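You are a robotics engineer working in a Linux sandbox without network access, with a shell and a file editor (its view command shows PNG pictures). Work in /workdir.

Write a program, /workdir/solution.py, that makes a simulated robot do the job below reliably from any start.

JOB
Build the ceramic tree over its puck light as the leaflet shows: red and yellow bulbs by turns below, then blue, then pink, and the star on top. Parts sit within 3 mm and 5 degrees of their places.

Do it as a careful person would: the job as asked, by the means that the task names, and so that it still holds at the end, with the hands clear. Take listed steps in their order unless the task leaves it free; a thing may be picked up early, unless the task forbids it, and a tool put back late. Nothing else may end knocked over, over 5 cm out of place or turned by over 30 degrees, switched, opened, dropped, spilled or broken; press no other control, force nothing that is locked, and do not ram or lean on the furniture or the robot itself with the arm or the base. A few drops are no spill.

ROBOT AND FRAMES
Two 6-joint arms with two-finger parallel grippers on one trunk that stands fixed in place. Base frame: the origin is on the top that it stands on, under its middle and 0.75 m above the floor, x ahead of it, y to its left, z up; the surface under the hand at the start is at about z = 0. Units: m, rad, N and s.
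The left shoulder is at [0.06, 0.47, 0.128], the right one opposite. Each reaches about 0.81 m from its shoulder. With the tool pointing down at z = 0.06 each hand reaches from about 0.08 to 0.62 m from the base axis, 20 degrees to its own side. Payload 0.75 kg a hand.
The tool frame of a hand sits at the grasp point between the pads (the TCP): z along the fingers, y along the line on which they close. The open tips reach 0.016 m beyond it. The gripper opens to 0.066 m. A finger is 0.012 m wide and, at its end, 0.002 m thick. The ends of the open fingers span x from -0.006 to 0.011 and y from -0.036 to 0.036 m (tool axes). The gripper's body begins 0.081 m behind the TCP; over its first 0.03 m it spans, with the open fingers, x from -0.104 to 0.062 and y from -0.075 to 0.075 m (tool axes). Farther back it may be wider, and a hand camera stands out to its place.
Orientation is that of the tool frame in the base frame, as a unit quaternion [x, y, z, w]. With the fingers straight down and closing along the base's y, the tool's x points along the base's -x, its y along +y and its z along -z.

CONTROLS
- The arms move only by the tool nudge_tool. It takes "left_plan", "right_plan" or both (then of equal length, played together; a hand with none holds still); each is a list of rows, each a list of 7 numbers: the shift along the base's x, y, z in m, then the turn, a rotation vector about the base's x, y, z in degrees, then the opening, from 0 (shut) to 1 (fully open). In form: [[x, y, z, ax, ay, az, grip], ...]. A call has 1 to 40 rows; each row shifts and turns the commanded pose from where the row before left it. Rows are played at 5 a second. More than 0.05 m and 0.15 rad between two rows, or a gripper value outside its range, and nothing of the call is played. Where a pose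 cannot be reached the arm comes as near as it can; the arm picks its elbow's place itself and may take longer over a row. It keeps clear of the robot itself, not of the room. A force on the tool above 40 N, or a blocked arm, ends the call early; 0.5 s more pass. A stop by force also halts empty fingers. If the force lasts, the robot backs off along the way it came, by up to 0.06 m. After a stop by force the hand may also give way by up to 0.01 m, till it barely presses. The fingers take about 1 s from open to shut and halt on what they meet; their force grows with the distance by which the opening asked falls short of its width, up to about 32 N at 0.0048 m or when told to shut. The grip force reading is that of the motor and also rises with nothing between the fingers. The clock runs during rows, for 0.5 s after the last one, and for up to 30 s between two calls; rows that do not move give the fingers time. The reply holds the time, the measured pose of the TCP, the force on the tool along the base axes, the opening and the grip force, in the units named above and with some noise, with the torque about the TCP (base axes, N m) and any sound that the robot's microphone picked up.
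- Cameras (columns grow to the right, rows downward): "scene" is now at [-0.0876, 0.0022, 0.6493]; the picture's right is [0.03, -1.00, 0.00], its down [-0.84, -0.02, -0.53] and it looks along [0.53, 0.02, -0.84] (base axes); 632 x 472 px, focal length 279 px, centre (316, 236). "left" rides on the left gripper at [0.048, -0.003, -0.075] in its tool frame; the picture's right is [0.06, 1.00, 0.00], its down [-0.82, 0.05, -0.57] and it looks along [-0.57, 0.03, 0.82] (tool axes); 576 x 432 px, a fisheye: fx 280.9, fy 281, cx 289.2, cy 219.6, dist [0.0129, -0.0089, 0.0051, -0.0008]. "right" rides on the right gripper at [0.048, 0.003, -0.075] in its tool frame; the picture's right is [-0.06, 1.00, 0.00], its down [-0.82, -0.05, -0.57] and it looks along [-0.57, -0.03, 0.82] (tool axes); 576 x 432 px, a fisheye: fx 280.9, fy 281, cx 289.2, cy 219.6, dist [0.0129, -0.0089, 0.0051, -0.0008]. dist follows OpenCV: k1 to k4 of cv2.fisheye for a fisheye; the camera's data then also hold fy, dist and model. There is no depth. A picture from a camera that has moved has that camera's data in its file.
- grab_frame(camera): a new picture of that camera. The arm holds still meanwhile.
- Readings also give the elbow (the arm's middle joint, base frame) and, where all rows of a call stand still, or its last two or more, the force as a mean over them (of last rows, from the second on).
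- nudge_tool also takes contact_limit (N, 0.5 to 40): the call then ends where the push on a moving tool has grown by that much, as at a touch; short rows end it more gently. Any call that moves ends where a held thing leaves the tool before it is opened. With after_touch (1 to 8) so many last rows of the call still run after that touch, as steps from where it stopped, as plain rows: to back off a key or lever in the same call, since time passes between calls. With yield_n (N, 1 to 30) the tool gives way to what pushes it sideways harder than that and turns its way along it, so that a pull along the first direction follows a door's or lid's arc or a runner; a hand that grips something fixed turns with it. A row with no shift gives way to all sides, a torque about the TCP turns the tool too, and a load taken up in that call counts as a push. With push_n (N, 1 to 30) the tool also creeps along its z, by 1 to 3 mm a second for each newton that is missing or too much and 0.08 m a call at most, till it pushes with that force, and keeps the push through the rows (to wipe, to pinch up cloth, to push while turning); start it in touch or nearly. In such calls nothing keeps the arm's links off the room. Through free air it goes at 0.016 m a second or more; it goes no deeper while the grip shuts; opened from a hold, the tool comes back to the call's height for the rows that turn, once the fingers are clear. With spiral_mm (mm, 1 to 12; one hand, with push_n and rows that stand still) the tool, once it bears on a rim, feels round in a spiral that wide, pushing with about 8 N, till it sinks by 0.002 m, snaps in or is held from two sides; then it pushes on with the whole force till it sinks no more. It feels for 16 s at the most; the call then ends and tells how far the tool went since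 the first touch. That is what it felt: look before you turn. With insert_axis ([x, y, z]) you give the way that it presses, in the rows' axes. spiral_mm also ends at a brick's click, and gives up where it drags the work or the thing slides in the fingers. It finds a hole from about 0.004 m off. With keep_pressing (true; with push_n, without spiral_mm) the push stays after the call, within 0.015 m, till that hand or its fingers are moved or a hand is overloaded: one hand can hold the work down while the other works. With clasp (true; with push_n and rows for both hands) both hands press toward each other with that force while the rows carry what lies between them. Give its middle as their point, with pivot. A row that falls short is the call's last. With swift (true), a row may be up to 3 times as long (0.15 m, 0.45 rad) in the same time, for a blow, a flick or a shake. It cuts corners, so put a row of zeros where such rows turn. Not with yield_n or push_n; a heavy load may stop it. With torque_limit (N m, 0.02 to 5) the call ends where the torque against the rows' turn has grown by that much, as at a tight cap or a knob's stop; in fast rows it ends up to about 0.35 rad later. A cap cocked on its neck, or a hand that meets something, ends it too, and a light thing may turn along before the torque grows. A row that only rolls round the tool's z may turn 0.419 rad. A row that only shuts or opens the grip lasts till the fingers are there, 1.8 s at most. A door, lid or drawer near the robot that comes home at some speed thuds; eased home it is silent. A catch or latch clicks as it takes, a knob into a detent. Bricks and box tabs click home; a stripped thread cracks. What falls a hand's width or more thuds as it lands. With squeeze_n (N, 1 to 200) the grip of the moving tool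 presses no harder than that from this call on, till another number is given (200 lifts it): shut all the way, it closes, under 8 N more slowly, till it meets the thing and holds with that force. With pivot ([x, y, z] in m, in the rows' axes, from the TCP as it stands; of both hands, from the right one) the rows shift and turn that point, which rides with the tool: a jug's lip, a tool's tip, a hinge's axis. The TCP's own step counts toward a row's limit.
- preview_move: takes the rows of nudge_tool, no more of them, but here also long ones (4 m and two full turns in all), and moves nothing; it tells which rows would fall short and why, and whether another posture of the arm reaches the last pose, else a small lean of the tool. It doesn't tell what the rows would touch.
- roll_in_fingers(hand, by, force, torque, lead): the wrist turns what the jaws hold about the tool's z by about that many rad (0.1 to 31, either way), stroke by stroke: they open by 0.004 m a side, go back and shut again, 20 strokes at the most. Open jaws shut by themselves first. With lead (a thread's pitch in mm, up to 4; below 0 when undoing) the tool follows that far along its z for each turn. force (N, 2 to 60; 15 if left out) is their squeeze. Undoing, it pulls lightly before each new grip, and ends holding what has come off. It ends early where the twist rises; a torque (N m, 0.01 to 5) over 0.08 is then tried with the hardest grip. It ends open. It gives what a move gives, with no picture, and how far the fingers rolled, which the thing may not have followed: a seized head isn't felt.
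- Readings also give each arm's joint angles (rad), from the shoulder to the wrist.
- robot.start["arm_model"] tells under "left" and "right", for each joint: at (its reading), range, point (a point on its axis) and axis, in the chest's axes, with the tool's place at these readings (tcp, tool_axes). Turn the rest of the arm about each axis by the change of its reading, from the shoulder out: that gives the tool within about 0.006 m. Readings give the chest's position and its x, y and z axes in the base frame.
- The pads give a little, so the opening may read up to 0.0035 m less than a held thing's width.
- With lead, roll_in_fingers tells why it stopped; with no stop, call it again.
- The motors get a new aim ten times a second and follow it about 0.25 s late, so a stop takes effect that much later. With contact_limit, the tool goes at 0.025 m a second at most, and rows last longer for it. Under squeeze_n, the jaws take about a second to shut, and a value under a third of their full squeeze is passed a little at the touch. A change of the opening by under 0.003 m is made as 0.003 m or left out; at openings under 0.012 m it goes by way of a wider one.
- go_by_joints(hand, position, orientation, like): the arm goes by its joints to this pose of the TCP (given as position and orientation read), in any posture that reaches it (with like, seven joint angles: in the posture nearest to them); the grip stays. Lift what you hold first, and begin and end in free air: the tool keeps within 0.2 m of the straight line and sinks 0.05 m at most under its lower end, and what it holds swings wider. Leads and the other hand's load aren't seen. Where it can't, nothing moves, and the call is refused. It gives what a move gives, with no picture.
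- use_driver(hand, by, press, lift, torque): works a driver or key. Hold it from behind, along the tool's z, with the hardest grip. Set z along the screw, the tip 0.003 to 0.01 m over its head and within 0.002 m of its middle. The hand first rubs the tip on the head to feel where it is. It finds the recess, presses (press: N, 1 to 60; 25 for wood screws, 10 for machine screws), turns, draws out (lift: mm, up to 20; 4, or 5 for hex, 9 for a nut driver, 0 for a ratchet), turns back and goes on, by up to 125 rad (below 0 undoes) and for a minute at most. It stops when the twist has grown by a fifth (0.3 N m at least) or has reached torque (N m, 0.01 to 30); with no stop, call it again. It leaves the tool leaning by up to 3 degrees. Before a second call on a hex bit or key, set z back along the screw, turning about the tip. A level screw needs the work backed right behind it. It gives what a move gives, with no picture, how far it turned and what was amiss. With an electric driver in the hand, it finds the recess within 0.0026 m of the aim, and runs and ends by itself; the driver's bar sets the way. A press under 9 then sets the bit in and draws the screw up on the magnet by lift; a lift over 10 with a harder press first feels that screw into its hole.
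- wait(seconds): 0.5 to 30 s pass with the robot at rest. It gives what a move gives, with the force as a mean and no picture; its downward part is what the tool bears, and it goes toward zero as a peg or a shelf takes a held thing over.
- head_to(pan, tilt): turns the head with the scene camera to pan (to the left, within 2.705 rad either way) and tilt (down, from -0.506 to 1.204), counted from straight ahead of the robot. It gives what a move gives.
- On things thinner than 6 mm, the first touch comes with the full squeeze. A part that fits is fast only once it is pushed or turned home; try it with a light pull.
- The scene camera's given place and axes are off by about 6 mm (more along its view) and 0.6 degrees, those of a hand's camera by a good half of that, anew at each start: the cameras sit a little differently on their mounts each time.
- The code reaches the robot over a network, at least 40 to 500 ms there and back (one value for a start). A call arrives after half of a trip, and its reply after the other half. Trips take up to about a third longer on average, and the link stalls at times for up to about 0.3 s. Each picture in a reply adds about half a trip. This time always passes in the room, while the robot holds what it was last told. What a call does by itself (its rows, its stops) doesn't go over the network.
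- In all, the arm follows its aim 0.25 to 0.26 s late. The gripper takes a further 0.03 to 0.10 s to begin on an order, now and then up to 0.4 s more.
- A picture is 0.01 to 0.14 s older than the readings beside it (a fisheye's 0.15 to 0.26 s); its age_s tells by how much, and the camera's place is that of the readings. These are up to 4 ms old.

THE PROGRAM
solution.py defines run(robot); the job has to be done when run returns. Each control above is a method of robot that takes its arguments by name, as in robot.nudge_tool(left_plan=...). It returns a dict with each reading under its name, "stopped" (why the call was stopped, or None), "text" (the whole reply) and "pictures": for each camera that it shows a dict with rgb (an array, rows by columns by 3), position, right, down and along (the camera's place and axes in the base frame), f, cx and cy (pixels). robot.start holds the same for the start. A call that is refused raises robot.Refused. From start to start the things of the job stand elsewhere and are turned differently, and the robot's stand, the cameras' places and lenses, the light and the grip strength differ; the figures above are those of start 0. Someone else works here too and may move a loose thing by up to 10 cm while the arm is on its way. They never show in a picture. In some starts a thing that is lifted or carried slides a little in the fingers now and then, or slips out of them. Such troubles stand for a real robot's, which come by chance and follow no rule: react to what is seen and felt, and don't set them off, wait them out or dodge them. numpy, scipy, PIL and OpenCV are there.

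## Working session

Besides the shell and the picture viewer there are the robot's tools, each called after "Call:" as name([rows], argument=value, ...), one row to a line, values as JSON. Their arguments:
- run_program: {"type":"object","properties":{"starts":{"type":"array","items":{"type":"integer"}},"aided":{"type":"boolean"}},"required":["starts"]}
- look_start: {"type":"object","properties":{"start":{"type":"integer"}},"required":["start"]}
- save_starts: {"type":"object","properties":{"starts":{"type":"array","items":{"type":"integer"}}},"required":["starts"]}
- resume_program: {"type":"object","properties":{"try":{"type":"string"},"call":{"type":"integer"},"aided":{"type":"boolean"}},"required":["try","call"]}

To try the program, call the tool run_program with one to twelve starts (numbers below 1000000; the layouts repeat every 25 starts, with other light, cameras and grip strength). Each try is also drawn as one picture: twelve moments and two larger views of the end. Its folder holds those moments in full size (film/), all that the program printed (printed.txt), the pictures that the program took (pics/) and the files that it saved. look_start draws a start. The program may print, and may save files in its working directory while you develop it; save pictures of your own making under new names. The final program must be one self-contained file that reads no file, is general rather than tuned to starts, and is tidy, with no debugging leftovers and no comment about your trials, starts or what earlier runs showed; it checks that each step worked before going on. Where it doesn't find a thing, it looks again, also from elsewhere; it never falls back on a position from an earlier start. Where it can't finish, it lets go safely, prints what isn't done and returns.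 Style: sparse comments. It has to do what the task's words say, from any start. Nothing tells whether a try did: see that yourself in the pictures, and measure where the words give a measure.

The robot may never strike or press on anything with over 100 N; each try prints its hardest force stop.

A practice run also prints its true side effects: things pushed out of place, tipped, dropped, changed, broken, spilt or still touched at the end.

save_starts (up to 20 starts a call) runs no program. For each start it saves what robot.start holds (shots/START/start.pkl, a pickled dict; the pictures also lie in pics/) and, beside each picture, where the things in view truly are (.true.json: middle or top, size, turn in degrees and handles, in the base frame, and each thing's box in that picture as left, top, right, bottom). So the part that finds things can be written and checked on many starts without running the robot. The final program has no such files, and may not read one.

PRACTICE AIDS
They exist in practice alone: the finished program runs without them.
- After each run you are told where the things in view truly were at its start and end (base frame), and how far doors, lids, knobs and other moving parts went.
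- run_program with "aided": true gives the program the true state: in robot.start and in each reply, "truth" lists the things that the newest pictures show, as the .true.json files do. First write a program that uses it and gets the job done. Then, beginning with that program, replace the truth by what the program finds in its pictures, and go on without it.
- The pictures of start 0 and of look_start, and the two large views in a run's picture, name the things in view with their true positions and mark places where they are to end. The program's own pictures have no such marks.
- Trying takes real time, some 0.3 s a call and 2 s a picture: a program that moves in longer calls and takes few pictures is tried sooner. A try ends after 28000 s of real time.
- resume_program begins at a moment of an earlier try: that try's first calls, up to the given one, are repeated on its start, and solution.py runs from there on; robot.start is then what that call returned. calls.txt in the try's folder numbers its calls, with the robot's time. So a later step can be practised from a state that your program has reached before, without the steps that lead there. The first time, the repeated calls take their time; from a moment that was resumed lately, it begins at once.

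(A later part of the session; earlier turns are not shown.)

```bash
cd /workdir; cat src/h_job.py
```

```text
# ---------------------------------------------------------------- picking and placing

RISE = 0.035


class Builder(Bench):
    """Takes things up and puts them in place."""

    def places(self, thing, goal, held):
        """The tool's poses that put a held thing at its goal."""
        return [goal @ upright((0, 0, 0), a) @ inv(held) for a in np.arange(0, 2 * np.pi - 0.01, thing.symmetry)]

    def best_place(self, arm, thing, goal, held, room):
        points = hand_points(thing.span(inv(held)) + 0.010)
        rated = [(self.rate(arm, T, points, room, RISE), T) for T in self.places(thing, goal, held)]
        return next((t for t in sorted(rated, key=lambda t: t[0]) if t[0] < np.inf and arm.reaches(t[1])), (np.inf, None))

    def plan(self, thing, goal, grasps=None):
        """The cheapest way to take a thing so that it can be put at a goal: cost, arm and grasp."""
        room, best = self.room(thing), (np.inf, None, None)
        slack = 0.003 * UP * thing.lying
        arms = [arm for arm in self.arms_for(thing.place) if norm(thing.place - arm.chain.shoulder) < 0.8]
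        for cost, poses in grasps or thing.grasps():
            for arm in arms:
                if cost >= best[0]:
                    return best
                points, placing = hand_points(thing.span(poses[0]) + PLAY), {}
                for picking, k in sorted((self.rate(arm, shifted(thing.T @ T, slack), points, room, RISE), k) for k, T in enumerate(poses)):
                    if cost + picking >= best[0]:
                        break
                    alike = k % round(thing.symmetry / (2 * np.pi) * len(thing.spins))
                    if alike not in placing:
                        placing[alike] = self.best_place(arm, thing, goal, inv(poses[k]), room)[0]
                    if cost + picking + placing[alike] < best[0] and arm.reaches(thing.T @ poses[k]):
                        best = cost + picking + placing[alike], arm, poses[k]
        return best

    def settle(self, arm, T, tolerance, point=PAD, tries=4):
        """Corrects the tool's pose until a point of it is within a level and a vertical distance of where it should be."""
        for _ in range(tries):
            miss = apply(T, point) - apply(arm.T, point)
            if norm(miss[:2]) < tolerance[0] * MM and abs(miss[2]) < tolerance[1] * MM:
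                return
            try:
                arm.move(T, stride=0.008)
            except OutOfReach:
                if norm(miss) > 0.005:
                    raise

    def approach(self, thing, goal, grasps):
        """Brings a hand over a thing, until a look from there confirms the plan. Gives arm and grasp."""
        for _ in range(4):
            _, arm, grasp = self.plan(thing, goal, grasps)
            if arm is None:
                break
            planned, opening = thing.T, thing.span(grasp) + PLAY
            self.travel(arm, arm.raised(planned @ grasp, RISE), opening)
            view = arm.look()
            if not self.sight(view, thing):
                raise Trouble('the %s is not where it was' % thing.name)
            self.watch(view)
            self.note_bulbs(view, thing)
            T = thing.T @ grasp
            roomy = self.room(thing).clearance(apply(shifted(T, 0.003 * UP * thing.lying), hand_points(opening))) > -0.002
            if norm(difference(thing.T, planned) * [1, 1, 1, 0.02, 0.02, 0.02]) < 0.004 and roomy and arm.reaches(T):
                return arm, grasp
        raise OutOfReach('no grasp of the %s lets it be put in place' % thing.name)

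    def close_on(self, arm, thing, grasp):
        T = thing.T @ grasp
        self.settle(arm, arm.raised(T, 0.026), (2, 5))
        arm.move(arm.raised(T, 0.004), stride=0.008)
        self.settle(arm, T, (1, 2), tries=3)
        arm.grip(0, squeeze_n=thing.squeeze)

    def pick(self, thing, goal, grasps=None):
        """Takes a thing up and tells with which arm."""
        arm, grasp = self.approach(thing, goal, grasps)
        self.close_on(arm, thing, grasp)
        if abs(arm.width - thing.span(grasp)) > 0.004:
            thing.sure = False
            self.let_go(arm)
            raise Trouble('the %s was not caught' % thing.name)
        held, thing.where = inv(arm.T) @ thing.T, 'hand'
        if thing.lying:
            # The fingers have turned it parallel to themselves.
            k = np.abs(held[1, :3]).argmax()
            turn = rot(np.cross(held[:3, k], [0, np.sign(held[1, k]), 0]))
            held = frame(PAD, turn) @ shifted(held, -PAD)
        arm.hold(thing, shifted(held, [0, -apply(held, apply(grasp, PAD)[2] * UP)[1], 0]))
        arm.move(arm.raised(thing.T @ grasp, 0.012), stride=0.005, free=False, rest=0)
        arm.move(arm.raised(thing.T @ grasp, RISE), stride=0.012)
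        return arm

    def let_go(self, arm):
        heavy = arm.thing is not None and arm.thing.sag
        arm.hold(None)
        if heavy:
            arm.move(arm.T, free=False, rest=0)
        arm.grip(arm.width + 0.012, rest=1)
        arm.move(arm.raised(arm.T, 0.012), arm.raised(arm.T, RISE), stride=0.008)

    def measure_held(self, view):
        """Measures how the thing sits in the fingers."""
        arm, thing = view.arm, view.arm.thing
        T, axes = view.tool @ arm.held, view.tool[:3, :3]
        lever = T[:3, 3] - apply(view.tool, PAD)
        if isinstance(thing, Tier):
            guess, which, uv = match_holes(view, thing.sockets, T, 0.015, 12 * DEG, 0.006)
            freedom = np.vstack([freedoms((1.5, 0.5, 1.5), (0.7, 3, 0), axes, lever), freedoms((0, 0, 0), (0, 0, 3))])
            T = fit_points(view, thing.sockets[which], uv, T, freedom)[0] if len(which) else None
        elif thing is self.puck:
            T = measure_puck(view, T, 0.006, freedoms((2, 0.6, 1), (0, 0, 0), axes), axes[:, 2])
        else:
            T = measure_shaded(view, thing, T)
        if T is not None:
            arm.held = inv(view.tool) @ T
        return T is not None

    def vantage(self, arm, T, ring):
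        """The nearest pose to T from which the camera sees a ring of points past the fingers and their load."""
        view, room = View(self.robot.start['pictures'][arm.side]), self.room()
        solids = [apply(arm.held, part) for part in arm.thing.parts] + finger_points(arm.width)
        away, points = -unit(T[:3, 0] * [1, 1, 0]), np.vstack([hand_points(arm.width), arm.load])
        for aside, rise in sorted(np.mgrid[0:49:3, 0:31:10].reshape(2, -1).T * MM, key=sum):
            pose = shifted(T, aside * away + rise * UP)
            view.T = pose @ arm.mount
            if sample(stencil(view, pose, solids, view.rgb.shape[:2]), view.project(ring)).any():
                continue
            if room.clearance(apply(pose, points)) > 0.004 and arm.joints_for(pose, 0.04) is not None:
                return pose
        return T

    def hover(self, arm, goal, margin):
        """Holds the thing over its goal, with a socket in view by a margin. Gives its pose relative to the goal."""
        thing, room = arm.thing, self.room()
        for lean in thing.leans:
            cost, T = self.best_place(arm, thing, goal, nudged(arm.held, np.array([0, 0, 0, 0, lean * DEG, 0])), room)
            if cost < np.inf:
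                break
        else:
            raise Trouble('the %s cannot be put in place as it is held' % thing.name)
        above = shifted(T, (thing.entry + 0.018) * UP)
        self.travel(arm, self.vantage(arm, above, goal[:3, 3] + lathe([(margin, 8)], 12)) if thing.socket else above)
        return inv(goal) @ T @ arm.held

    def find_seat(self, view, tier, k):
        """The place for a peg in a socket that is seen empty, or None."""
        self.note_turn(view, tier)
        miss = self.open_socket(view, tier, k, 0.0045)
        return None if miss is None else shifted(tier.seat(k), miss)

    def aim(self, arm, goal):
        """The tool's pose that puts the held thing in its place, as seen from just above."""
        socket = arm.thing.socket
        for margin in (7, 8, 10, 12, 14):
            goal = socket[0].seat(socket[1]) if socket else goal
            held, spin = arm.held, self.hover(arm, goal, margin)
            view = arm.look()
            self.measure_held(view)
            seen = self.find_seat(view, *socket) if socket else goal
            slide = norm(difference(arm.held, held) * [1, 1, 1, 0.05, 0.05, 0.05])
            if seen is not None and slide < 0.0035 and norm(difference(seen, goal)[:3]) < 0.005:
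                return seen @ spin @ inv(arm.held)
        raise Trouble('the place of the %s is not seen' % arm.thing.name)

    def sink(self, arm, T):
        """Lowers the hand against the joints' friction, but not against an obstacle. Tells whether it got down."""
        lower, bearing = T, arm.force[2]
        for _ in range(3):
            arm.move(lower, stride=0.003, free=False)
            high = arm.place[2] - T[2, 3]
            if high < 0.0035 or arm.force[2] - min(bearing, 0) > 7:
                break
            lower = shifted(lower, -min(high, 0.005) * UP)
        return high < 0.35 * arm.thing.entry

    def insert(self, arm, T):
        """Feeds a peg into its socket in steps too short to tip the tier. Tells whether it is far enough in to drop home."""
        tip, extra = arm.held[:3, 3], 0.0
        for height in (0.008, 0.0045, 0.0015):
            for _ in range(4):
                arm.move(shifted(T, (height - extra) * UP), stride=0.003, free=False)
                *aside, high = apply(arm.T, tip) - apply(T, tip)
                if high < 0.0033:
                    return True
                if high < height + 0.0018 and (norm(aside) < 0.0015 or high < 0.006):
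                    break
                if arm.force[2] > 3.5:
                    return False
                extra += np.clip(high - height, 0, 0.003) * (arm.force[2] < 1.5)
            else:
                return False
        return False

    def lower(self, arm, goal, error):
        """Lowers the held thing into its place, aimed off by a possible error. Tells whether it went in."""
        T = self.aim(arm, goal)
        T = shifted(T, tool_pose((0, 0, 0), yaw_of(T @ np.diag([-1, 1, -1, 1])))[:3, :2] @ error)
        above = shifted(T, (arm.thing.entry + 0.003) * UP)
        arm.move(shifted(above, max(arm.place[2] - above[2, 3] - 0.008, 0.007) * UP), shifted(above, 0.002 * UP), stride=0.008)
        self.settle(arm, above, (0.8, 3.5), arm.held[:3, 3])
        if self.insert(arm, T) if arm.thing.socket else self.sink(arm, T):
            return True
        arm.move(shifted(above, 0.005 * UP), stride=0.008, free=False)
        return False

    def install(self, thing, goal, socket=None):
        """Carries a thing to its place and lets go. Gives a picture of it there."""
        arm = self.pick(thing, goal)
        thing.socket = socket
        if isinstance(thing, Tier):
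            self.measure_held(arm.look())
        for error in np.array([[0, 0], [0, 0], [0, 0], [1.8, 0], [-1.8, 0], [0, 1.8], [0, -1.8], [3.4, 0], [-3.4, 0]]) * MM:
            if self.lower(arm, goal, error):
                thing.put(socket[0].seat(socket[1]) if socket else goal, bool(socket), 'tree')
                self.let_go(arm)
                return arm.look()
        raise Trouble('the %s does not go into its place' % thing.name)

    def twist(self, tier, angle):
        """Turns a tier on its seat."""
        goal = tier.T @ upright((0, 0, 0), angle)
        _, arm, grasp = self.plan(tier, goal)
        if arm is None:
            raise OutOfReach('the %s cannot be turned' % tier.name)
        self.travel(arm, shifted(tier.T @ grasp, RISE * UP), tier.width + PLAY)
        self.close_on(arm, tier, grasp)
        arm.move(goal @ grasp, free=False)
        self.turn(tier, angle)
        self.let_go(arm)

    def free_places(self, arm, radius):
        """Places on the table with room round them, the best first."""
        room, ring = self.room(), np.vstack([circle(radius, 0.004, 12), [0.004 * UP]])
        places = np.mgrid[0.05:0.5:0.025, -0.5:0.5:0.025, 0:1].reshape(3, -1).T
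        places = places[(np.abs(norm(places - arm.chain.shoulder) - 0.38) < 0.13) & (norm(places) > 0.19)]
        gaps = np.array([room.clearance(p + ring, 20) for p in places])
        order = np.argsort(0.1 * norm(places - arm.place) - np.minimum(gaps, 0.05))
        return places[order][gaps[order] > 0.01]

    def set_down(self, arm, goal):
        thing = arm.thing
        cost, T = self.best_place(arm, thing, shifted(goal, 0.003 * UP), arm.held, self.room())
        if cost < np.inf:
            self.travel(arm, shifted(T, RISE * UP))
            arm.move(shifted(T, -0.003 * UP), stride=0.005, free=False)
            thing.put(goal)
            self.let_go(arm)
        return cost < np.inf

    def landing(self, thing, T):
        """Where to look first for a thing that was lost at the pose T."""
        tops = [BASE_SEAT] + [tier.place[2] + tier.shoulder for tier in self.tiers if tier.where == 'tree']
        on_tree = not isinstance(thing, Bulb) and norm((T[:3, 3] - self.base.place)[:2]) < 0.03
        return upright([T[0, 3], T[1, 3], max(tops) * on_tree], yaw_of(T))

    def recover(self):
        """Leaves both hands empty and clear after a mishap."""
        for arm in (self.left, self.right):
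            thing = arm.thing
            if thing is not None:
                arm.grip(0)
                if arm.width < thing.width - 0.004:
                    thing.put(self.landing(thing, arm.T @ arm.held))
                    arm.hold(None)
                    arm.grip(PLAY)
            if self.room().clearance(apply(arm.T, np.vstack([hand_points(arm.width), arm.load]))) < 0.01:
                arm.move(self.lifted(arm, arm.T, arm.place[2] + RISE), stride=0.01, free=False)
            if arm.thing is not None:
                for place in self.free_places(arm, norm(thing.points[:, :2]).max())[:40]:
                    # The star is let go aslant, so that it comes to lie on its face.
                    slant = frame(R=rot([0, 25 * DEG * (thing is self.star), 0]))
                    poses = [upright(place, a) @ slant for a in np.arange(0, thing.symmetry, 2 * SPIN)]
                    if isinstance(thing, Ornament):
                        poses += [thing.laid(place, arm.azimuth(place) + a) for a in (np.pi, 0)]
                    if any(self.set_down(arm, T) for T in poses):
                        break
```

```bash
cd /workdir; cat src/g_bench.py src/f_room.py
```

```text
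# ---------------------------------------------------------------- looking and moving

FREE = [0.05, 0.05, 0.05, 0.1, 0.1, 0.3]
STANDING = [0.05, 0.05, 0.0003, 0.002, 0.002, 0.3]
FIXED = [0.05, 0.05, 0.001, 0.002, 0.002, 0.3]


class Bench:
    """What is known of the things on the table, and safe motion among them."""

    def __init__(self, robot):
        self.robot, self.calibration = robot, Calibration()
        self.left, self.right = (Arm(robot, side, self.calibration) for side in ('left', 'right'))
        self.base, self.puck, self.star = Base('base', COLLAR_TOP), Puck('puck light'), Star('star')
        self.rack = Rack('rack', RACK_HOLES)
        self.tiers = [Tier('large tier', ['red', 'yellow'] * 3, 79.6, 13.2, 74, 35, 56.5, 21.3, 75),
                      Tier('medium tier', ['blue'] * 5, 56.7, 13.3, 50, 27, 50, 15.4, 67),
                      Tier('small tier', ['pink'] * 3, 36.8, 11.7, 31, 13, 50, 9.4, 68)]
        self.tiers[2].holes = np.vstack([self.tiers[2].holes, 0.0655 * UP])
        self.parts = [self.base, self.rack, self.puck] + self.tiers
        self.bulbs, self.landmarks = [], []
        self.cards = np.array([0.0]), np.array([0.62])

    @property
    def things(self):
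        return [thing for thing in self.parts + [self.star] + self.bulbs if thing.T is not None and thing.where != 'hand']

    def room(self, without=None):
        return Room(self.cards, [b for thing in self.things if thing is not without for b in thing.blocks()])

    def other(self, arm):
        return self.left if arm is self.right else self.right

    def arms_for(self, p):
        return sorted((self.left, self.right), key=lambda arm: norm(p - arm.chain.shoulder) + 0.05 * (arm is self.left))

    def loose(self, colour):
        return [bulb for bulb in self.bulbs if bulb.colour == colour and bulb.where == 'table']

    def fitted(self, tier):
        return [thing for thing in self.things if thing.where == 'tree' and thing.socket and thing.socket[0] is tier]

    # ---- motion

    def lifted(self, arm, T, z, outward=0.0):
        """T raised to a height and shifted outward, but drawn toward the shoulder as far as reach requires."""
        for back in np.arange(0, 0.21, 0.03) - outward:
            pose = shifted(arm.raised(T, max(z - T[2, 3], 0)), -back * heading(arm.azimuth(T[:3, 3])))
            if arm.joints_for(pose) is not None:
                return pose
        return T

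    def routes(self, arm, goal):
        start = arm.T
        yield [goal]
        top = max(start[2, 3], goal[2, 3])
        azimuth = (arm.azimuth(start[:3, 3]) + arm.azimuth(goal[:3, 3])) / 2
        for leave, arrive in ((0, 0), (0.05, 0), (0, 0.05)):
            for z in top + np.array([0, 0.03, 0.06, 0.1, 0.15, 0.2, 0.26]):
                up, over = self.lifted(arm, start, z, leave), self.lifted(arm, goal, z, arrive)
                yield [up, over, goal]
                home = tool_pose((arm.chain.shoulder + 0.3 * heading(azimuth)) * [1, 1, 0] + z * UP, azimuth, 15 * DEG)
                yield [up, home, over, goal]

    def travel(self, arm, goal, opening=None):
        """Goes to a pose by the first route that keeps clear of everything."""
        if norm(goal[:3, 3] - self.parking(arm)[:3, 3]) > 0.01:
            self.park(self.other(arm))
        room, best = self.room(), (-0.012, None)
        points = np.vstack([hand_points(max(arm.opening, opening or 0)), arm.load])
        for route in self.routes(arm, goal):
            route = [T for T, after in zip(route, route[1:]) if min(norm(difference(T, U)) for U in (after, arm.T)) > 0.005] + [goal]
            try:
                path = [arm.q] + arm.path(route, 0.015)
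            except Trouble:
                continue
            gaps = np.array([room.arm_clearance(arm, q, points) for q in path])
            gone = np.r_[0, np.cumsum(norm(np.diff([arm.chain.pose(q)[:3, 3] for q in path], axis=0)))]
            need = np.minimum(0.025, np.minimum(gaps[0] - 0.003 + 0.25 * gone, gaps[-1] - 0.003 + 0.25 * (gone[-1] - gone)))
            if (gaps - need).min() > best[0] and arm.allows(path[1:]):
                best = (gaps - need).min(), route
            if best[0] >= 0:
                break
        if best[1] is None:
            raise OutOfReach('the %s arm has no clear way' % arm.side)
        arm.move(*best[1], opening=opening)

    def rate(self, arm, T, points, room, rise=0.0, wanted=0.012, least=0.0005, lift=3.0):
        """The cost of working at a pose: small where it is roomy and well in reach, infinite where it cannot be done."""
        gap = room.clearance(apply(T, points), lift)
        low = arm.joints_for(T) if gap > least else None
        high = arm.joints_for(shifted(T, rise * UP)) if rise and low is not None else low
        if high is None or np.abs(high - low).max() > 0.9 or room.arm_clearance(arm, low, points, lift) <= least:
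            return np.inf
        if any(norm(difference(T, bad) * [3, 3, 1, 1, 1, 1]) < 0.15 for bad in arm.refused):
            return np.inf
        return 8 * max(1 - gap / wanted, 0) ** 3 + 2 * max(1 - gap / wanted, 0) ** 2 + 0.1 * abs(low[5]) + 2 * max(0.8 - high[2], 0) + max(0.7 - low[4], 0)

    def view_pose(self, arm, point, distance, turn=0.0, pitch=0.0):
        """A pose from which the hand's camera sees a point well, about so turned from the arm's own direction."""
        room, points, azimuth = self.room(), hand_points(FULL_OPENING), arm.azimuth(point)
        options = sorted((abs(a - turn) + 2 * abs(b - pitch) + 1500 * farther, a, b, farther) for farther in (0, 0.04, 0.08)
                         for a in range(turn - 120, turn + 121, 20) for b in range(-20, 41, 10))
        for _, a, b, farther in options:
            T = tool_pose(point, azimuth + a * DEG, b * DEG)
            T = shifted(T, -T[:3, :3] @ [0.012, 0, distance + farther])
            if self.rate(arm, T, points, room, least=0.03, lift=1) < np.inf and arm.reaches(T):
                return T
        raise OutOfReach('the %s arm cannot look there' % arm.side)

    def look_at(self, arm, point, distance, turn=0, pitch=0):
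        self.travel(arm, self.view_pose(arm, point, distance, turn, pitch), FULL_OPENING)
        return arm.look()

    def parking(self, arm):
        return tool_pose(arm.chain.shoulder * [1, 0.96, 0] + [0.28, 0, 0.3], 0.0)

    def park(self, arm):
        if norm(arm.place - self.parking(arm)[:3, 3]) > 0.04:
            self.travel(arm, self.parking(arm))

    # ---- close looks

    def hidden(self, view, things, margin):
        """Where these things or the fingers are in a picture."""
        shape = view.rgb.shape[:2]
        canvas = np.zeros(shape, np.uint8)
        for thing in things:
            if (thing.middle - view.eye) @ view.T[:3, 2] > 0.05:
                canvas |= stencil(view, thing.T, thing.hulls, shape)
        if view.dist is not None:
            canvas |= stencil(view, view.tool, finger_points(view.width), shape)
        return cv2.dilate(canvas, np.ones((2 * margin + 1,) * 2)).astype(bool)

    def note_holes(self, view, thing, reach=0.012, least=2):
        """Refines the calibration and the pose of a thing by its holes. Tells whether they were seen."""
        tier = thing is not self.rack
        turn = 15 * DEG if thing.sure or not tier else thing.symmetry / 2
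        T, which, uv = match_holes(view, thing.holes, thing.T, reach, turn, 0.004 if thing.sure else 0.006, tier)
        if len(which) < least:
            return False
        every, known = np.arange(len(which)), thing.body
        for sigma in [None] if known else [FIXED] if not tier else [FREE] if T[2, 3] > 0.01 else [STANDING, FREE]:
            thing.body = known or Body(self.calibration, T, sigma)
            for keep in [every] + [np.delete(every, k) for k in every if len(which) > 3]:
                if self.calibration.add(view.arm, view, [(thing.body, thing.holes[which[keep]])], uv[keep]):
                    thing.sure = True
                    view.refresh()
                    return True
        thing.body = known
        return False

    def open_sockets(self, view, plane, half):
        """The places of the empty sockets that are seen in a plane. The star's socket may lie in line with it."""
        uv = find_holes(view, plane, half)
        crown = self.tiers[-1].T @ frame(self.tiers[-1].holes[-1])
        if crown[2, 3] > plane[2, 3] + 0.01:
            uv = uv[norm(on_plane(view, uv, crown)) > 0.008]
        return apply(plane, on_plane(view, uv, plane))

    def open_socket(self, view, tier, k, tolerance):
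        """How far the socket k is from where it is thought to be, if it is seen empty; else None."""
        plane = tier.T @ frame(tier.holes[k])
        misses = self.open_sockets(view, plane, 0.015) - plane[:3, 3]
        return min(misses[norm(misses) < tolerance], key=norm, default=None)

    def note_turn(self, view, tier):
        """Follows a tier that has turned on its seat."""
        holes = self.open_sockets(view, tier.T @ frame(tier.sockets[0, 2] * UP), norm(tier.sockets[0, :2]) + 0.012)
        turn = measure_turn(view, tier, holes, [thing for thing in self.fitted(tier) if thing is not self.star])
        if turn:
            self.turn(tier, turn)

    def turn(self, tier, angle):
        tier.put(tier.T @ upright((0, 0, 0), angle), True, 'tree')
        for thing in self.fitted(tier):
            thing.put(tier.seat(thing.socket[1]), True, 'tree')

    def note_base(self, view):
        T = measure_collar(view, self.base.T)
        if T is None:
            return False
        self.base.body = self.base.body or Body(self.calibration, T, STANDING)
        self.base.sure = True
        return self.calibration.add(view.arm, view, [(self.base.body, COLLAR_TOP)], view.project(apply(T, COLLAR_TOP)))

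    def note_star(self, view):
        """Looks for the star in the rack and, once it has been missed there, on the tree or lying about."""
        star, top = self.star, self.tiers[-1]
        seats = list(apply(self.rack.T, RACK_HOLES) - PEG * UP) + [top.seat(3)[:3, 3]] * (top.where == 'tree')
        T = measure_star(view, star, seats)
        if T is None and star.T is not None:
            hidden = self.hidden(view, [thing for thing in self.things if thing.where == 'tree'], 3)
            patch = max(blobs(view.masks[star.colour] & ~hidden, 150), key=len, default=None)
            T = None if patch is None else measure_loose(view, star, patch.mean(0), self.rack)
        if T is not None:
            star.put(T, True)
            self.bulbs = [bulb for bulb in self.bulbs
                          if bulb.sure or bulb.colour != star.colour or norm((bulb.place - star.middle)[:2]) > 0.028]

    def note_bulbs(self, view, leave=None, wanted=None):
        """Brings the list of loose bulbs up to date with what a hand's camera sees from above."""
        hidden = self.hidden(view, [thing for thing in self.things if thing is not self.rack and
                                    (thing.where == 'tree' or thing is leave or not isinstance(thing, Bulb))], 3)

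        def plain(p, radius):
            uv = view.project(p + lathe([(radius, 0), (radius / 2, 0)], 10))
            near = norm(p - view.eye) < 0.25 and view.steepness(p) > 0.8
            return near and view.inside(uv, 6).all() and not sample(hidden, uv).any()

        for colour in HUES:
            listed, seen = [bulb for bulb in self.loose(colour) if bulb is not leave], []
            for patch in blobs(view.masks[colour] & ~hidden, 25):
                pixel = patch.mean(0)
                place = view.on_level(pixel, 0.018)
                bulb = min(listed, key=lambda b: norm(view.project(b.middle) - pixel), default=None)
                miss = np.inf if bulb is None else norm(view.on_level(pixel, bulb.middle[2]) - bulb.middle)
                if miss > (0.012 if bulb and bulb.sure else 0.035) or bulb in seen:
                    bulb = Bulb(colour)
                seen.append(bulb)
                if bulb.sure and miss < 0.004 or not plain(place, 13) or place[0] > np.interp(place[1], *self.cards):
                    continue
                T = measure_loose(view, bulb, pixel, self.rack)
                if T is not None:
                    # Which way a bulb lies is plain only from near by.
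                    bulb.put(T, T[2, 2] > 0.5 or bulb is wanted or norm(place - view.eye) < 0.19)
                    if bulb not in self.bulbs:
                        self.bulbs.append(bulb)
            for bulb in listed:
                if bulb not in seen and plain(bulb.middle, 10 if bulb.sure else 25):
                    self.bulbs.remove(bulb)

    def sight(self, view, thing):
        """Measures a thing anew. Tells whether it was seen about where it is thought to be."""
        if thing.holes is not None:
            if thing.sure and (self.note_base(view) if thing is self.base else self.note_holes(view, thing)):
                return True
            thing.put(thing.T, False, thing.where)
            return self.note_base(view) if thing is self.base else self.note_holes(view, thing, thing.search, 3)
        if thing is self.puck:
            T = measure_puck(view, thing.T, 0.035, freedoms((4, 4, 0)))
            thing.put(thing.T if T is None else T, T is not None)
            return thing.sure
        if thing.sure:
            freedom = freedoms((3, 3, 0), (0, 0, 10 if thing is self.star or thing.lying else 0))
            quality, T = measure_coloured(view, thing, thing.T, 0.006, freedom, view.T[:3, 2])
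            if quality > thing.least_quality and view.steepness(thing.middle) > 0.6:
                quality, T = measure_coloured(view, thing, thing.T, 0.006, freedom)
                thing.put(T)
            thing.sure = quality > thing.least_quality
        if not thing.sure and thing is self.star:
            self.note_star(view)
        elif not thing.sure:
            self.note_bulbs(view, wanted=thing)
        return thing.sure

    def inspect(self, thing):
        """Looks at a thing from above, and from other sides if need be. Tells whether it is there."""
        distance = 0.085 + 0.5 * getattr(thing, 'radius', 0)
        for arm in self.arms_for(thing.middle):
            for turn, pitch in ((0, 0), (70, 0), (-70, 10)):
                try:
                    view = self.look_at(arm, thing.middle, distance, turn, pitch)
                except Trouble:
                    break
                if self.sight(view, thing):
                    return True
                if thing not in self.things:
                    return False
            else:
                break
        return False

    # ---- wide looks

    def scene(self):
        """A picture from the head, its place corrected by the things that the hands have measured."""
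        view = View(self.robot.grab_frame(camera='scene')['pictures']['scene'])
        errors = [thing.place - spotted for thing, spotted in self.landmarks if thing.sure and norm(thing.place - spotted) < 0.025]
        if errors:
            view.T = shifted(view.T, np.mean(errors, 0) * [1, 1, 0])
        return view

    def watch(self, view):
        """Notices if someone has moved a part, by bare table where it should be."""
        loose = [thing for thing in self.parts if thing.where == 'table' and thing is not self.rack]
        for picture in (view, self.scene()) if loose else ():
            wood = classes(picture)['wood'].astype(np.float32)
            for thing in loose:
                uv = picture.project(apply(thing.T, lathe([(thing.steps[0][0] - 13, 9)], 16)))
                if (sample(wood, uv) * picture.inside(uv)).mean() > 0.3:
                    thing.put(None)
                    raise Trouble('the %s has been moved' % thing.name)

    def wide_views(self):
        """Pictures from the head, then from the hands all over the table."""
        self.park(self.left)
        self.park(self.right)
        yield self.scene()
        for arm, x, y in ((self.right, 0.38, -0.18), (self.right, 0.18, -0.18), (self.right, 0.24, -0.4), (self.right, 0.42, -0.4),
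                          (self.right, 0.02, -0.22), (self.left, 0.38, 0.08), (self.left, 0.18, 0.1), (self.left, 0.35, 0.33),
                          (self.left, 0.05, 0.22)):
            try:
                yield self.look_at(arm, np.array([x, y, 0]), 0.19)
            except Trouble:
                continue

    def spot(self, view):
        """Notes the rough places of all things whose places are not known."""
        maps = classes(view)
        built = [thing for thing in self.things if thing.where == 'tree']
        maps['green'] &= ~self.hidden(view, built + [tier for tier in self.tiers if tier.sure], 5)
        for thing, finder in ((self.base, spot_base), (self.rack, spot_rack), (self.puck, spot_puck)):
            if thing.T is None:
                thing.put(finder(view, maps))
        for tier in self.tiers:
            if tier.T is None:
                taken = [(other.place, other.radius + 0.03) for other in self.tiers if other.T is not None]
                tier.put(spot_tier(view, maps, tier, taken))
        if view.dist is not None and self.rack.sure:
            self.note_bulbs(view)
        known = list(self.bulbs)
        for colour, place in spot_bulbs(view, maps, self.hidden(view, built + [self.star] * self.star.sure, 4)):
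            near = [bulb for bulb in known if bulb.colour == colour and norm((bulb.middle - place)[:2]) < 0.03]
            if near:
                known.remove(min(near, key=lambda bulb: norm(bulb.middle - place)))
            elif colour == self.star.colour and self.star.T is None and sum(b.sure and b.colour == colour for b in self.bulbs) > 2:
                self.star.put(frame(place * [1, 1, 0]))
            elif self.room().clearance(place[None] + 0.08 * UP) > 0:
                self.bulbs.append(Bulb(colour))
                self.bulbs[-1].put(frame(place * [1, 1, 0]))

    def find(self, thing):
        """Makes sure of the pose of a part or the star, searching for it if it is not where it was."""
        if thing.T is not None and self.inspect(thing):
            return
        thing.put(None)
        for view in self.wide_views():
            self.spot(view)
            if thing.T is not None and self.inspect(thing):
                return
            thing.put(None)
        raise GiveUp('the %s was not found' % thing.name)

    def inspect_bulbs(self):
        while True:
            bulb = min((bulb for bulb in self.bulbs if not bulb.sure), key=lambda b: norm(b.place - self.right.place), default=None)
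            if bulb is None:
                return
            if not self.inspect(bulb) and bulb in self.bulbs:
                self.bulbs.remove(bulb)

    def find_bulbs(self, colour, count):
        """Makes sure of the poses of so many loose bulbs of a colour."""
        views = self.wide_views()
        self.inspect_bulbs()
        while len(self.loose(colour)) < count:
            view = next(views, None)
            if view is None:
                return
            self.spot(view)
            self.inspect_bulbs()


# ---------------------------------------------------------------- clearance

def box_points(x, y, z, step=0.011):
    axes = [np.linspace(a, b, int(np.ceil((b - a) * MM / step)) + 1) * MM for a, b in (x, y, z)]
    X = np.stack(np.meshgrid(*axes, indexing='ij'), -1)
    shell = np.ones(X.shape[:3], bool)
    shell[1:-1, 1:-1, :-1] = False
    return X[shell]


HAND = np.vstack([box_points((-24, 24), (-75, 75), (-100, -75), 0.013), box_points((40, 62), (-10, 10), (-92, -70)),
                  box_points((-104, -60), (-25, 25), (-130, -90), 0.014)])
FINGER_SECTIONS = np.array([[16, -2, 8.5, 2.5], [-16, -13, 16, 17], [-45, -25, 25, 21], [-52, -27, 27, 42], [-75, -24, 24, 42]])
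FINGER = np.array([[x, y, z] for z in (16, 12, 7, 1, -6, -16, -26, -36, -45, -52, -63)
                   for low, high, thick in [[np.interp(-z, -FINGER_SECTIONS[:, 0], FINGER_SECTIONS[:, k]) for k in (1, 2, 3)]]
                   for x in np.linspace(low, high, int((high - low) // 10) + 2)
                   for y in np.linspace(0, thick, int(thick // 11) + 2)]) * MM


def finger_points(opening):
    finger = FINGER + [0, opening / 2, 0]
    return [finger, finger * [1, -1, 1]]


def hand_points(opening):
    return np.vstack([HAND] + finger_points(opening))


class Room:
    """Tells how far points are from the table, the things on it and the cards at its back."""
    SIDE_WALL = -0.6
    CARD_SLOPE = 3.0
    ROBOT = [block(np.eye(4), 0.052, 0.02), block(np.eye(4), 0.034, 0.06), block(frame([-0.015, 0, 0]), 0.032, 0.7)] + [
        block(frame([x, y, 0]), r, top) for y in (-0.47, 0.47)
        for x, r, top in ((0.06, 0.1, 0.015), (0.06, 0.09, 0.06), (0.06, 0.055, 0.17), (-0.07, 0.07, 0.07))]

    def __init__(self, cards, blocks):
        self.cards, self.blocks = cards, np.array(self.ROBOT + blocks)

    def clearance(self, X, lift=1.0, radius=0.0):
        """The least distance; height above a thing counts lift times."""
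        low, high = X.min(0), X.max(0)
        B = self.blocks
        size = B[:, 3:6].sum(1)[:, None] + 0.06
        B = B[((B[:, :2] > low[:2] - size) & (B[:, :2] < high[:2] + size)).all(1) & (B[:, 6] > low[2] - 0.08 / lift)]
        least = min(low[2] * lift, low[1] - self.SIDE_WALL,
                    0.95 * (np.interp(X[:, 1], *self.cards) + X[:, 2] / self.CARD_SLOPE - X[:, 0]).min())
        X = X[X[:, 2] < B[:, 6].max(initial=0) + 0.08 / lift]
        if len(B) and len(X):
            dx, dy, c, s = X[:, :1] - B[:, 0], X[:, 1:2] - B[:, 1], np.cos(B[:, 2]), np.sin(B[:, 2])
            aside = np.hypot(np.maximum(np.abs(c * dx + s * dy) - B[:, 3], 0), np.maximum(np.abs(c * dy - s * dx) - B[:, 4], 0))
            aside, above = aside - B[:, 5], (X[:, 2:] - B[:, 6]) * lift
            least = min(least, np.where((aside > 0) & (above > 0), np.hypot(aside, above), np.maximum(aside, above)).min())
        return least - radius

    def arm_clearance(self, arm, q, points, lift=1.0):
        """For the hand with its load, given as points in the tool frame, and for the wrist and forearm."""
        T, _, joints = arm.chain.solve(q + arm.offsets)
        limb = np.vstack([np.linspace(apply(T, -0.125 * UP), joints[4], 4), np.linspace(joints[4], joints[2], 8)[1:-2]])
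        return min(self.clearance(apply(T, points), lift), self.clearance(limb, radius=0.042))


def spot_cards(view, maps):
    """How far ahead the cards at the back begin, for each y."""
    flat, _, X = view.flatten(maps['white'].astype(np.uint8), frame([0.6, 0, 0]), 0.7, 0.005)
    flat = cv2.morphologyEx(flat, cv2.MORPH_OPEN, np.ones((2, 21), np.uint8)) * (X[..., 0] > -0.14)
    edge = np.where(flat.any(0), X[flat.argmax(0), 0, 0] + 0.6, 0.7)
    edge[np.abs(X[0, :, 1]) > 0.55] = 0.7
    return X[0, :, 1], np.minimum(ndimage.minimum_filter1d(edge, 11), 0.62)
```

```bash
cd /workdir; cat src/c_arm.py src/d_parts.py
```

```text
# ---------------------------------------------------------------- arm

class Lag:
    """A Kalman filter for how far the joints come to rest from their aim.

    Its state: a shift and turn of the robot's own aim, each joint's friction, the sag, a local rest, and the load.
    """
    SIGMA = np.array([2, 2, 4, 15, 6, 5, 0.8, 3, 1.5, 1, 1, 1, 10, 8, 50, 50, 1.5, 5, 3.5, 1.5, 3, 2.5, 0]) * MM
    SCATTER = np.array([1.5, 2.0, 2.0, 2.2, 2.2, 2.2]) * MM

    def __init__(self, chain):
        self.chain = chain
        self.x = np.r_[1.5, 0, -7, 0, 15, 0, 2.7, 18, 6, 2.8, 3, 3.3, 45, 19, 100, 30, np.zeros(7)] * MM
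        self.P = np.diag(self.SIGMA ** 2)

    @property
    def friction(self):
        return self.x[6:12]

    def terms(self, q, way):
        T, J, joints = self.chain.solve(q)
        back = np.linalg.solve(J.T @ J + 1e-5 * np.eye(6), J.T)
        levers = np.cross(J[3:].T, apply(T, [-0.01, 0, -0.1]) - joints)[:, 2]
        return np.hstack([back[:, :3], back[:, 3:] @ T[:3, :3], np.diag(way), np.diag(levers)[:, 1:5], np.eye(6),
                          (J[2] * [0, 1, 0.3, 1, 2, 0])[:, None]])

    def lead(self, q, way):
        return self.terms(q, way) @ self.x

    def doubt(self, shift, turn):
        self.P[:6, :6] += np.diag(np.repeat([shift, turn], 3) ** 2)

    def bear(self, weight):
        if weight or self.x[-1]:
            self.doubt(0.002, 0.003)
        self.P[-1], self.P[:, -1] = 0, 0
        self.x[-1], self.P[-1, -1] = weight, (0.4 * weight) ** 2

    def wander(self, travel):
        keep = np.r_[np.ones(16), np.full(6, np.exp(-0.02 - travel / 0.6)), 1]
        self.x, self.P = self.x * keep, self.P * np.outer(keep, keep) + np.diag(self.SIGMA ** 2 * (1 - keep ** 2))

    def learn(self, q, way, error):
        moved = way != 0
        H = self.terms(q, way)[moved]
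        surprise = error[moved] - H @ self.x
        if moved.any() and np.abs(surprise).max() > 0.03:
            self.doubt(0.005, 0.01)
        gain = self.P @ H.T @ np.linalg.inv(H @ self.P @ H.T + np.diag(self.SCATTER[moved] ** 2))
        self.x, self.P = self.x + gain @ surprise, self.P - gain @ H @ self.P


class Arm:
    """One arm, moved in true poses. It leads each joint by the lag that friction and weight cause."""

    def __init__(self, robot, side, calibration):
        self.robot, self.side, self.calibration = robot, side, calibration
        start = robot.start
        self.chain = Chain(start['arm_model'][side], np.array(start['chest position'], float))
        self.index = calibration.extend(np.r_[Calibration.JOINT_SIGMA, Calibration.MOUNT_SIGMA])
        self.read(start)
        self.nominal_mount = inv(self.chain.pose(self.q)) @ View(start['pictures'][side]).T
        self.opening = min(self.width, FULL_OPENING)
        self.thing, self.held, self.refused, self.verdicts = None, None, [], {}
        self.aim, self.lag = self.q, Lag(self.chain)

    def read(self, reply):
        q = np.array(reply[self.side + '_joint angles'])[Chain.JOINTS]
        T, J, _ = self.chain.solve(q)
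        miss = np.array(reply[self.side + '_position']) - T[:3, 3]
        self.q = q + J[:3].T @ np.linalg.solve(J[:3] @ J[:3].T + 0.03 * np.eye(3), miss)
        self.width = reply[self.side + '_gripper_width']
        self.force = np.array(reply[self.side + '_wrist_force'])
        self.reply = reply

    @property
    def offsets(self):
        return self.calibration.x[self.index[:6]]

    @property
    def mount(self):
        return nudged(self.nominal_mount, self.calibration.x[self.index[6:]])

    @property
    def T(self):
        return self.chain.pose(self.q + self.offsets)

    @property
    def place(self):
        return self.T[:3, 3]

    @property
    def load(self):
        return np.zeros((0, 3)) if self.thing is None else apply(self.held, self.thing.points)

    def azimuth(self, p):
        return np.arctan2(*(p - self.chain.shoulder)[1::-1])

    def raised(self, T, height):
        """T lifted by a height. Close to the shoulder it is drawn back along the fingers, if that leads outward."""
        out, back = (T[:3, 3] - self.chain.shoulder)[:2], -T[:3, 2]
        way = back if norm(out) < 0.135 and back[:2] @ out > 0 and back[2] > 0.6 else UP
        return shifted(T, way * height / way[2])

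    def joints_for(self, T, margin=0.08):
        """Joint readings for a true pose, or None."""
        q = self.chain.posture(T, 1 - margin / 6)
        if q is None:
            return None
        q = q - self.offsets
        return q if self.chain.margin(q) > margin and abs(q[3]) < 2.4 and q[4] > 0.2 + 2 * margin else None

    def path(self, poses, stride=0.032, start=None):
        """Joint readings along straight lines through true poses."""
        q = self.q if start is None else start
        path = []
        for T in poses:
            goal = self.joints_for(T, 0.02)
            if goal is None:
                raise OutOfReach('a pose is out of reach of the %s arm' % self.side)
            a, b = q + self.offsets, goal + self.offsets
            first = self.chain.pose(a)
            between = [self.chain.pose(a + (b - a) * s) for s in np.linspace(0, 1, 5)]
            turn = sum(norm(difference(A, B)[3:]) for A, B in zip(between, between[1:]))
            n = int(np.ceil(max(norm(T[:3, 3] - first[:3, 3]) / stride, turn / 0.125, 1e-3)))
            for s in np.arange(1, n) / n:
                guess = a + (b - a) * s
                line = frame(first[:3, 3] * (1 - s) + T[:3, 3] * s, self.chain.pose(guess)[:3, :3])
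                exact = self.chain.joints(line, guess)
                path.append((guess if exact is None or self.chain.margin(exact) < 0.05 else exact) - self.offsets)
            path += [goal, goal]
            q = goal
        return path[:-1]

    def aims(self, path):
        """The joints' aims along a path, and the way that each joint goes last."""
        aims, last, way = [], self.q, np.zeros(6)
        for q in path:
            way = np.where(np.abs(q - last) > 4e-4, np.sign(q - last), way)
            aims.append(q + self.lag.lead(q, way))
            last = q
        return aims, way

    def rows(self, aims, split=True):
        rows, T = [], self.chain.pose(self.aim)
        for q in aims:
            goal = self.chain.pose(q)
            d = difference(goal, T)
            n = int(np.ceil(max(norm(d[:3]) / 0.049, norm(d[3:]) / 0.148, 1e-3))) if split else 1
            rows += [[*(d[:3] / n).tolist(), *np.degrees(d[3:] / n).tolist(), float(self.opening / FULL_OPENING)]] * n
            T = goal
        return rows

    def near_body(self, q):
        T, _, joints = self.chain.solve(q)
        ends = np.array([T[:2, 3], joints[4, :2]])
        return norm(ends - self.chain.shoulder[:2]).min() < 0.21 or norm(ends).min() < 0.16

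    def allows(self, path, skip=0):
        """Whether the robot's guard against touching itself lets the arm follow a path, its first poses aside."""
        if not any(self.near_body(q) for q in path[skip:]):
            return True
        aims = self.aims(path)[0][::-1 - len(path) // 40][::-1]
        text = self.robot.preview_move(**{self.side + '_plan': self.rows(aims, False)})['text']
        short = re.search(r'short: row (\d+, )*(\d+)', text)
        return not short or int(short.group(2)) <= skip

    def reaches(self, T):
        """Whether the arm may come down to a pose, and a little nearer to the body than that."""
        key = T.tobytes()
        if key not in self.verdicts:
            nearest = min((self.chain.shoulder, np.zeros(3)), key=lambda p: norm((p - T[:3, 3])[:2]))
            T = shifted(T, 0.0015 * unit((nearest - T[:3, 3]) * [1, 1, 0]))
            path = [self.joints_for(self.raised(T, z), 0.02) for z in (0.16, 0.08, 0.04, 0.02, 0)]
            path = [q for q in path if q is not None]
            approach = [self.q + (path[0] - self.q) * s for s in (0.25, 0.5, 0.75) if path]
            self.verdicts[key] = len(path) > 1 and self.allows(approach + path, len(path) + 1)
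        return self.verdicts[key]

    def follow(self, path, opening=None, rest=1, free=True, **options):
        """Plays joint readings. Unless free, the tool may touch, and nothing is learnt of the lag."""
        if path:
            self.lag.wander(np.abs(path[-1] - self.q)[1:5].max())
            if not self.allows(path):
                self.refused.append(self.chain.pose(path[-1] + self.offsets))
                raise OutOfReach('the %s arm would come too near the body' % self.side)
        self.opening, self.verdicts = min(self.opening if opening is None else opening, FULL_OPENING), {}
        aims, way = self.aims(path)
        # A joint creeps on for as long as its aim leads it, so the last row takes the lead back.
        easy = aims[-1] - 0.8 * way * self.lag.friction if aims else self.aim
        rows = self.rows(aims + (aims[-1:] or [easy]) * rest + [easy])
        for i in range(0, len(rows), 40):
            self.read(self.robot.nudge_tool(**{self.side + '_plan': rows[i:i + 40]}, **options))
            if self.reply['stopped']:
                self.aim, self.lag.x[:6] = self.q, 0
                self.lag.doubt(0.003, 0.005)
                raise Trouble('the %s arm was stopped: %s' % (self.side, self.reply['stopped']))
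        self.aim = easy
        if aims and free:
            self.check_arrival(path[-1])
            self.lag.learn(self.q, way, aims[-1] - self.q)

    def check_arrival(self, goal):
        if norm(difference(self.chain.pose(self.q), self.chain.pose(goal)) * [1, 1, 0.6, 0.2, 0.2, 0.2]) < 0.018:
            return
        if norm(self.force) < 8:
            # Nothing holds the arm back, so the robot has changed its own aim.
            self.aim = self.q + self.lag.lead(self.q, np.zeros(6))
            self.lag.doubt(0.005, 0.01)
        raise Trouble('the %s arm did not arrive' % self.side)

    def move(self, *poses, stride=0.032, **options):
        self.follow(self.path(poses, stride), **options)

    def grip(self, opening, rest=0, **options):
        self.follow([], opening, rest, **options)

    def hold(self, thing, held=None):
        self.thing, self.held = thing, held
        self.lag.bear(thing.sag if thing else 0.0)

    def look(self):
        """A picture from the hand. An arm that is stretched far takes a while to come to rest."""
        for _ in range(4 if self.q[2] < 0.85 else 0):
            place = self.place
            self.read(self.robot.wait(seconds=0.5))
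            if norm(self.place - place) < 0.0008:
                break
        return HandView(self.robot.grab_frame(camera=self.side)['pictures'][self.side], self)


class HandView(View):
    def __init__(self, picture, arm):
        super().__init__(picture)
        self.arm, self.q, self.width = arm, arm.q, arm.width
        self.refresh()

    def refresh(self):
        self.tool = self.arm.chain.pose(self.q + self.arm.offsets)
        self.T = self.tool @ self.arm.mount


# ---------------------------------------------------------------- the parts

STAR_CORNERS = np.array([[0, -np.sin(k * np.pi / 5), np.cos(k * np.pi / 5)] for k in range(10)]) * np.tile([20.2, 8.5], 5)[:, None] * MM
STAR_CENTRE = 0.034 * UP


def star_parts():
    kites = [np.vstack([STAR_CORNERS[[k - 1, k, k + 1]], 0 * UP]) + STAR_CENTRE for k in range(0, 10, 2)]
    return [np.vstack([kite + [0.0036, 0, 0], kite - [0.0036, 0, 0]]) for kite in kites] + [lathe([(5.2, 10), (5.2, 26)], 12)]


PEG = 0.010
PEG_PART = lathe([(2.2, 0), (2.2, 10)], 12)
RACK_TOP = 0.0175
RACK_HALF = np.array([0.059, 0.103])
RACK_HOLES = np.array([[0.042 * i, 0.042 * j, RACK_TOP] for i in range(-1, 2) for j in range(-2, 3)])
COLLAR = [lathe([(28, 35.3), (28, 49), (24.6, 52)], 48)]
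COLLAR_TOP = np.array([[0, 0, 0.052]])
BASE_SEAT = 0.035
SOCKET_TOP = 0.0022
PAD = np.array([0.002, 0, 0.0105])
SPIN = 12 * DEG
PLAY = 0.016


def block(T, radius, top, half=(0, 0)):
    """An obstacle: a rounded box that stands on the table."""
    return [T[0, 3], T[1, 3], yaw_of(T), *half, radius, top]


class Thing:
    """Something whose pose is first only rough, and later measured or estimated as a Body.

    Its frame has z along its axis and the origin at its lower end. It is on the table, in a hand or in the tree.
    """
    symmetry, spins, sag, lying, socket, leans = 1.5 * SPIN, np.arange(20) * 1.5 * SPIN, 0.0, False, None, (0,)
    pitches = {0: 0, 10: 0.4, 20: 1.0, -15: 1.4, 28: 2.0, 35: 3.0, -28: 3.0, 45: 5.0}

    def __init__(self, name, holes=None):
        self.name, self.holes = name, holes
        self.put(None)

    @property
    def T(self):
        return self.rough if self.body is None else self.body.T

    @property
    def place(self):
        return self.T[:3, 3]

    def put(self, T, sure=False, where='table'):
        self.rough, self.body, self.sure, self.where = T, None, sure, where

    def blocks(self):
        slack = 0 if self.sure else 0.012
        return [block(self.T, r * MM + slack, self.place[2] + z * MM) for r, z in self.steps]

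    @property
    def points(self):
        return lathe([(self.steps[0][0], 0)] + self.steps, 16)

    @property
    def hulls(self):
        return [Thing.points.fget(self)]

    @property
    def middle(self):
        return apply(self.T, self.steps[-1][1] * MM / 2 * UP)

    def span(self, grasp):
        return self.width

    def grasp(self, spin, pitch, edge=0.0):
        """The tool's pose in the thing's frame; edge moves the hold toward the camera's side of the pads."""
        T = tool_pose((0, 0, 0), spin, pitch * DEG)
        return shifted(T, self.grip_height * UP - T[:3, :3] @ (PAD + [edge, 0, 0]))

    def grasps(self):
        """Cost and the tool's poses, for each pitch of the hand."""
        return [(cost, [self.grasp(spin, pitch) for spin in self.spins]) for pitch, cost in self.pitches.items()]


class Base(Thing):
    steps = [(66, 15), (62, 24), (55, 31), (48, 36), (28, 52)]


class Puck(Thing):
    steps = [(18.3, 30), (12, 35)]
    lens = [lathe([(12.05, 29.7), (10.3, 33)], 36)]
    width, grip_height, squeeze, entry, sag = 0.0366, 0.026, 15, 0.017, 0.007


class Rack(Thing):
    steps = [(59, 17.5)]

    def blocks(self):
        return [block(self.T, 0.001 if self.sure else 0.012, RACK_TOP, RACK_HALF)]

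    def covers(self, p, margin=0.0):
        return (np.abs(apply(inv(self.T), p)[:2]) < RACK_HALF + margin).all()


class Tier(Thing):
    squeeze, entry, search, spins = 28, 0.017, 0.05, np.arange(30) * SPIN

    def __init__(self, name, colours, ring, hole_height, foot, top, shoulder, neck, height):
        self.sockets = circle(ring * MM, hole_height * MM, len(colours))
        super().__init__(name, self.sockets)
        self.colours, self.symmetry = colours, 2 * np.pi / len(colours)
        self.radius, self.shoulder, self.width = foot * MM, shoulder * MM, 2 * neck * MM
        self.grip_height, self.sag = self.shoulder + 0.010, 0.42 * self.radius
        self.steps = [(foot + (top - foot) * k / 8, shoulder * (k + 1) / 9) for k in range(9)] + [(neck, height)]

    def seat(self, k):
        """The pose of a bulb or the star in the socket k."""
        return self.T @ frame(self.holes[k] + (SOCKET_TOP - PEG) * UP)

    def blocks(self):
        if not self.sure:
            return super().blocks() + [block(self.T, norm(self.sockets[0, :2]) + 0.02, self.place[2] + 0.016)]
        return super().blocks() + [block(frame(p), 0.0095, p[2] + SOCKET_TOP) for p in apply(self.T, self.sockets)]

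    @property
    def hulls(self):
        return [lathe([(self.radius / MM, 0), self.steps[-2]], 16), lathe([(self.width / 2 / MM, 0), self.steps[-1]], 12)]

    @property
    def points(self):
        return np.vstack([lathe([(self.radius / MM, 0)], 24)] + [p * [1, 1, 0] + circle(0.0095, 0, 6) for p in self.sockets])


class Ornament(Thing):
    """A bulb or the star. It stands on its peg, or lies with its x axis down."""
    squeeze, entry, leans = 10, PEG, (0, 4, -4, 8, -8)

    @property
    def lying(self):
        return self.T[2, 2] < 0.5

    @property
    def middle(self):
        return apply(self.T, self.centre * UP)

    def span(self, grasp):
        return self.size[np.abs(grasp[:3, 1]).argmax()]

    def laid(self, place, yaw):
        """Its pose on its side, with its middle over a place and its tip toward yaw."""
        R = rot([0, 0, yaw]) @ rot([0, np.pi / 2, 0])
        return frame(place + self.width / 2 * UP - self.centre * R[:, 2], R)

    def side_grasp(self, yaw, pitch, height):
        """A grasp of it as it lies, raised until the fingertips just clear what it lies on."""
        T = tool_pose((0, 0, 0), yaw * DEG, pitch * DEG)
        T = shifted(T, -T[:3, :3] @ PAD)
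        T = shifted(T, max(0.001 - self.width / 2 - apply(T, FINGER)[:, 2].min(), 0) * UP)
        return shifted(frame(R=rot([0, -np.pi / 2, 0])) @ T, height * UP)

    def grasps(self):
        if not self.lying:
            return super().grasps()
        return [(cost, [self.side_grasp(180, pitch, self.waist)]) for pitch, cost in {48: 0, 42: 0.7, 53: 1.0, 36: 2.0}.items()]

    def flat_grasps(self):
        """Grasps for carrying it on its side: across it, from end to end, or askew, so that the fingers turn it."""
        ways = [(0, 0, self.waist), (180, 0, self.waist), (90, 4, self.size[2] / 2), (270, 4, self.size[2] / 2)]
        ways += [(yaw + skew, abs(skew) / 8, self.waist) for yaw in (0, 180) for skew in (-30, -15, 15, 30)]
        return sorted([(abs(pitch) / 20 + cost, [self.side_grasp(yaw, pitch, height)])
                       for yaw, cost, height in ways for pitch in (0, 20, -20, 35, -35)], key=lambda t: t[0])

    def blocks(self):
        if not self.sure:
            return [block(frame(self.middle), self.size[1] / 2 + 0.012, self.size[2] + 0.01)]
        if not self.lying:
            return self.standing_blocks()
        along = upright(apply(self.T, self.size[2] / 2 * UP), np.arctan2(self.T[1, 2], self.T[0, 2]))
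        return [block(along, self.size[1] / 2, self.place[2] + 0.0062, ((self.size[2] - self.size[1]) / 2, 0))]


class Bulb(Ornament):
    steps = [(2.2, 10), (6.1, 12), (6.1, 24)]
    parts = hulls = [lathe([(4.8, 10), (6.1, 11.3), (6.1, 24), (4.7, 29), (2.8, 33), (0.9, 36.5)]), PEG_PART]
    size, width, least_quality = (0.0122, 0.0122, 0.0365), 0.0122, 0.55
    centre, grip_height, waist = 0.021, 0.020, 0.020

    def __init__(self, colour):
        super().__init__(colour + ' bulb')
        self.colour = colour

    def grasps(self):
        """Besides the usual ones, grasps with the corners of the fingertips, for a bulb close to the robot."""
        kinds = () if self.lying else ((5, -20, 3, 0), (6, -32, 3, 2), (8, -32, 7, 2), (9, -45, 7, 3))
        return super().grasps() + [
            (cost, [shifted(self.grasp(spin, pitch, edge * MM), -lower * MM * UP) for spin in np.arange(45) * 8 * DEG])
            for cost, pitch, edge, lower in kinds]

    def standing_blocks(self):
        return [block(self.T, 0.0062, self.place[2] + 0.029), block(self.T, 0.004, self.place[2] + 0.037)]


class Star(Ornament):
    colour, symmetry, spins = 'yellow', np.pi, (np.pi / 2, -np.pi / 2)
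    parts = hulls = star_parts() + [PEG_PART]
    size, width, least_quality = (0.0073, 0.0382, 0.054), 0.0073, 0.42
    centre, grip_height, waist = 0.031, 0.037, 0.040

    @property
    def points(self):
        return np.vstack(self.parts[:5] + [PEG_PART[::3]])

    def standing_blocks(self):
        return [block(self.T, 0.005, self.place[2] + 0.054, (0, 0.016))]
```

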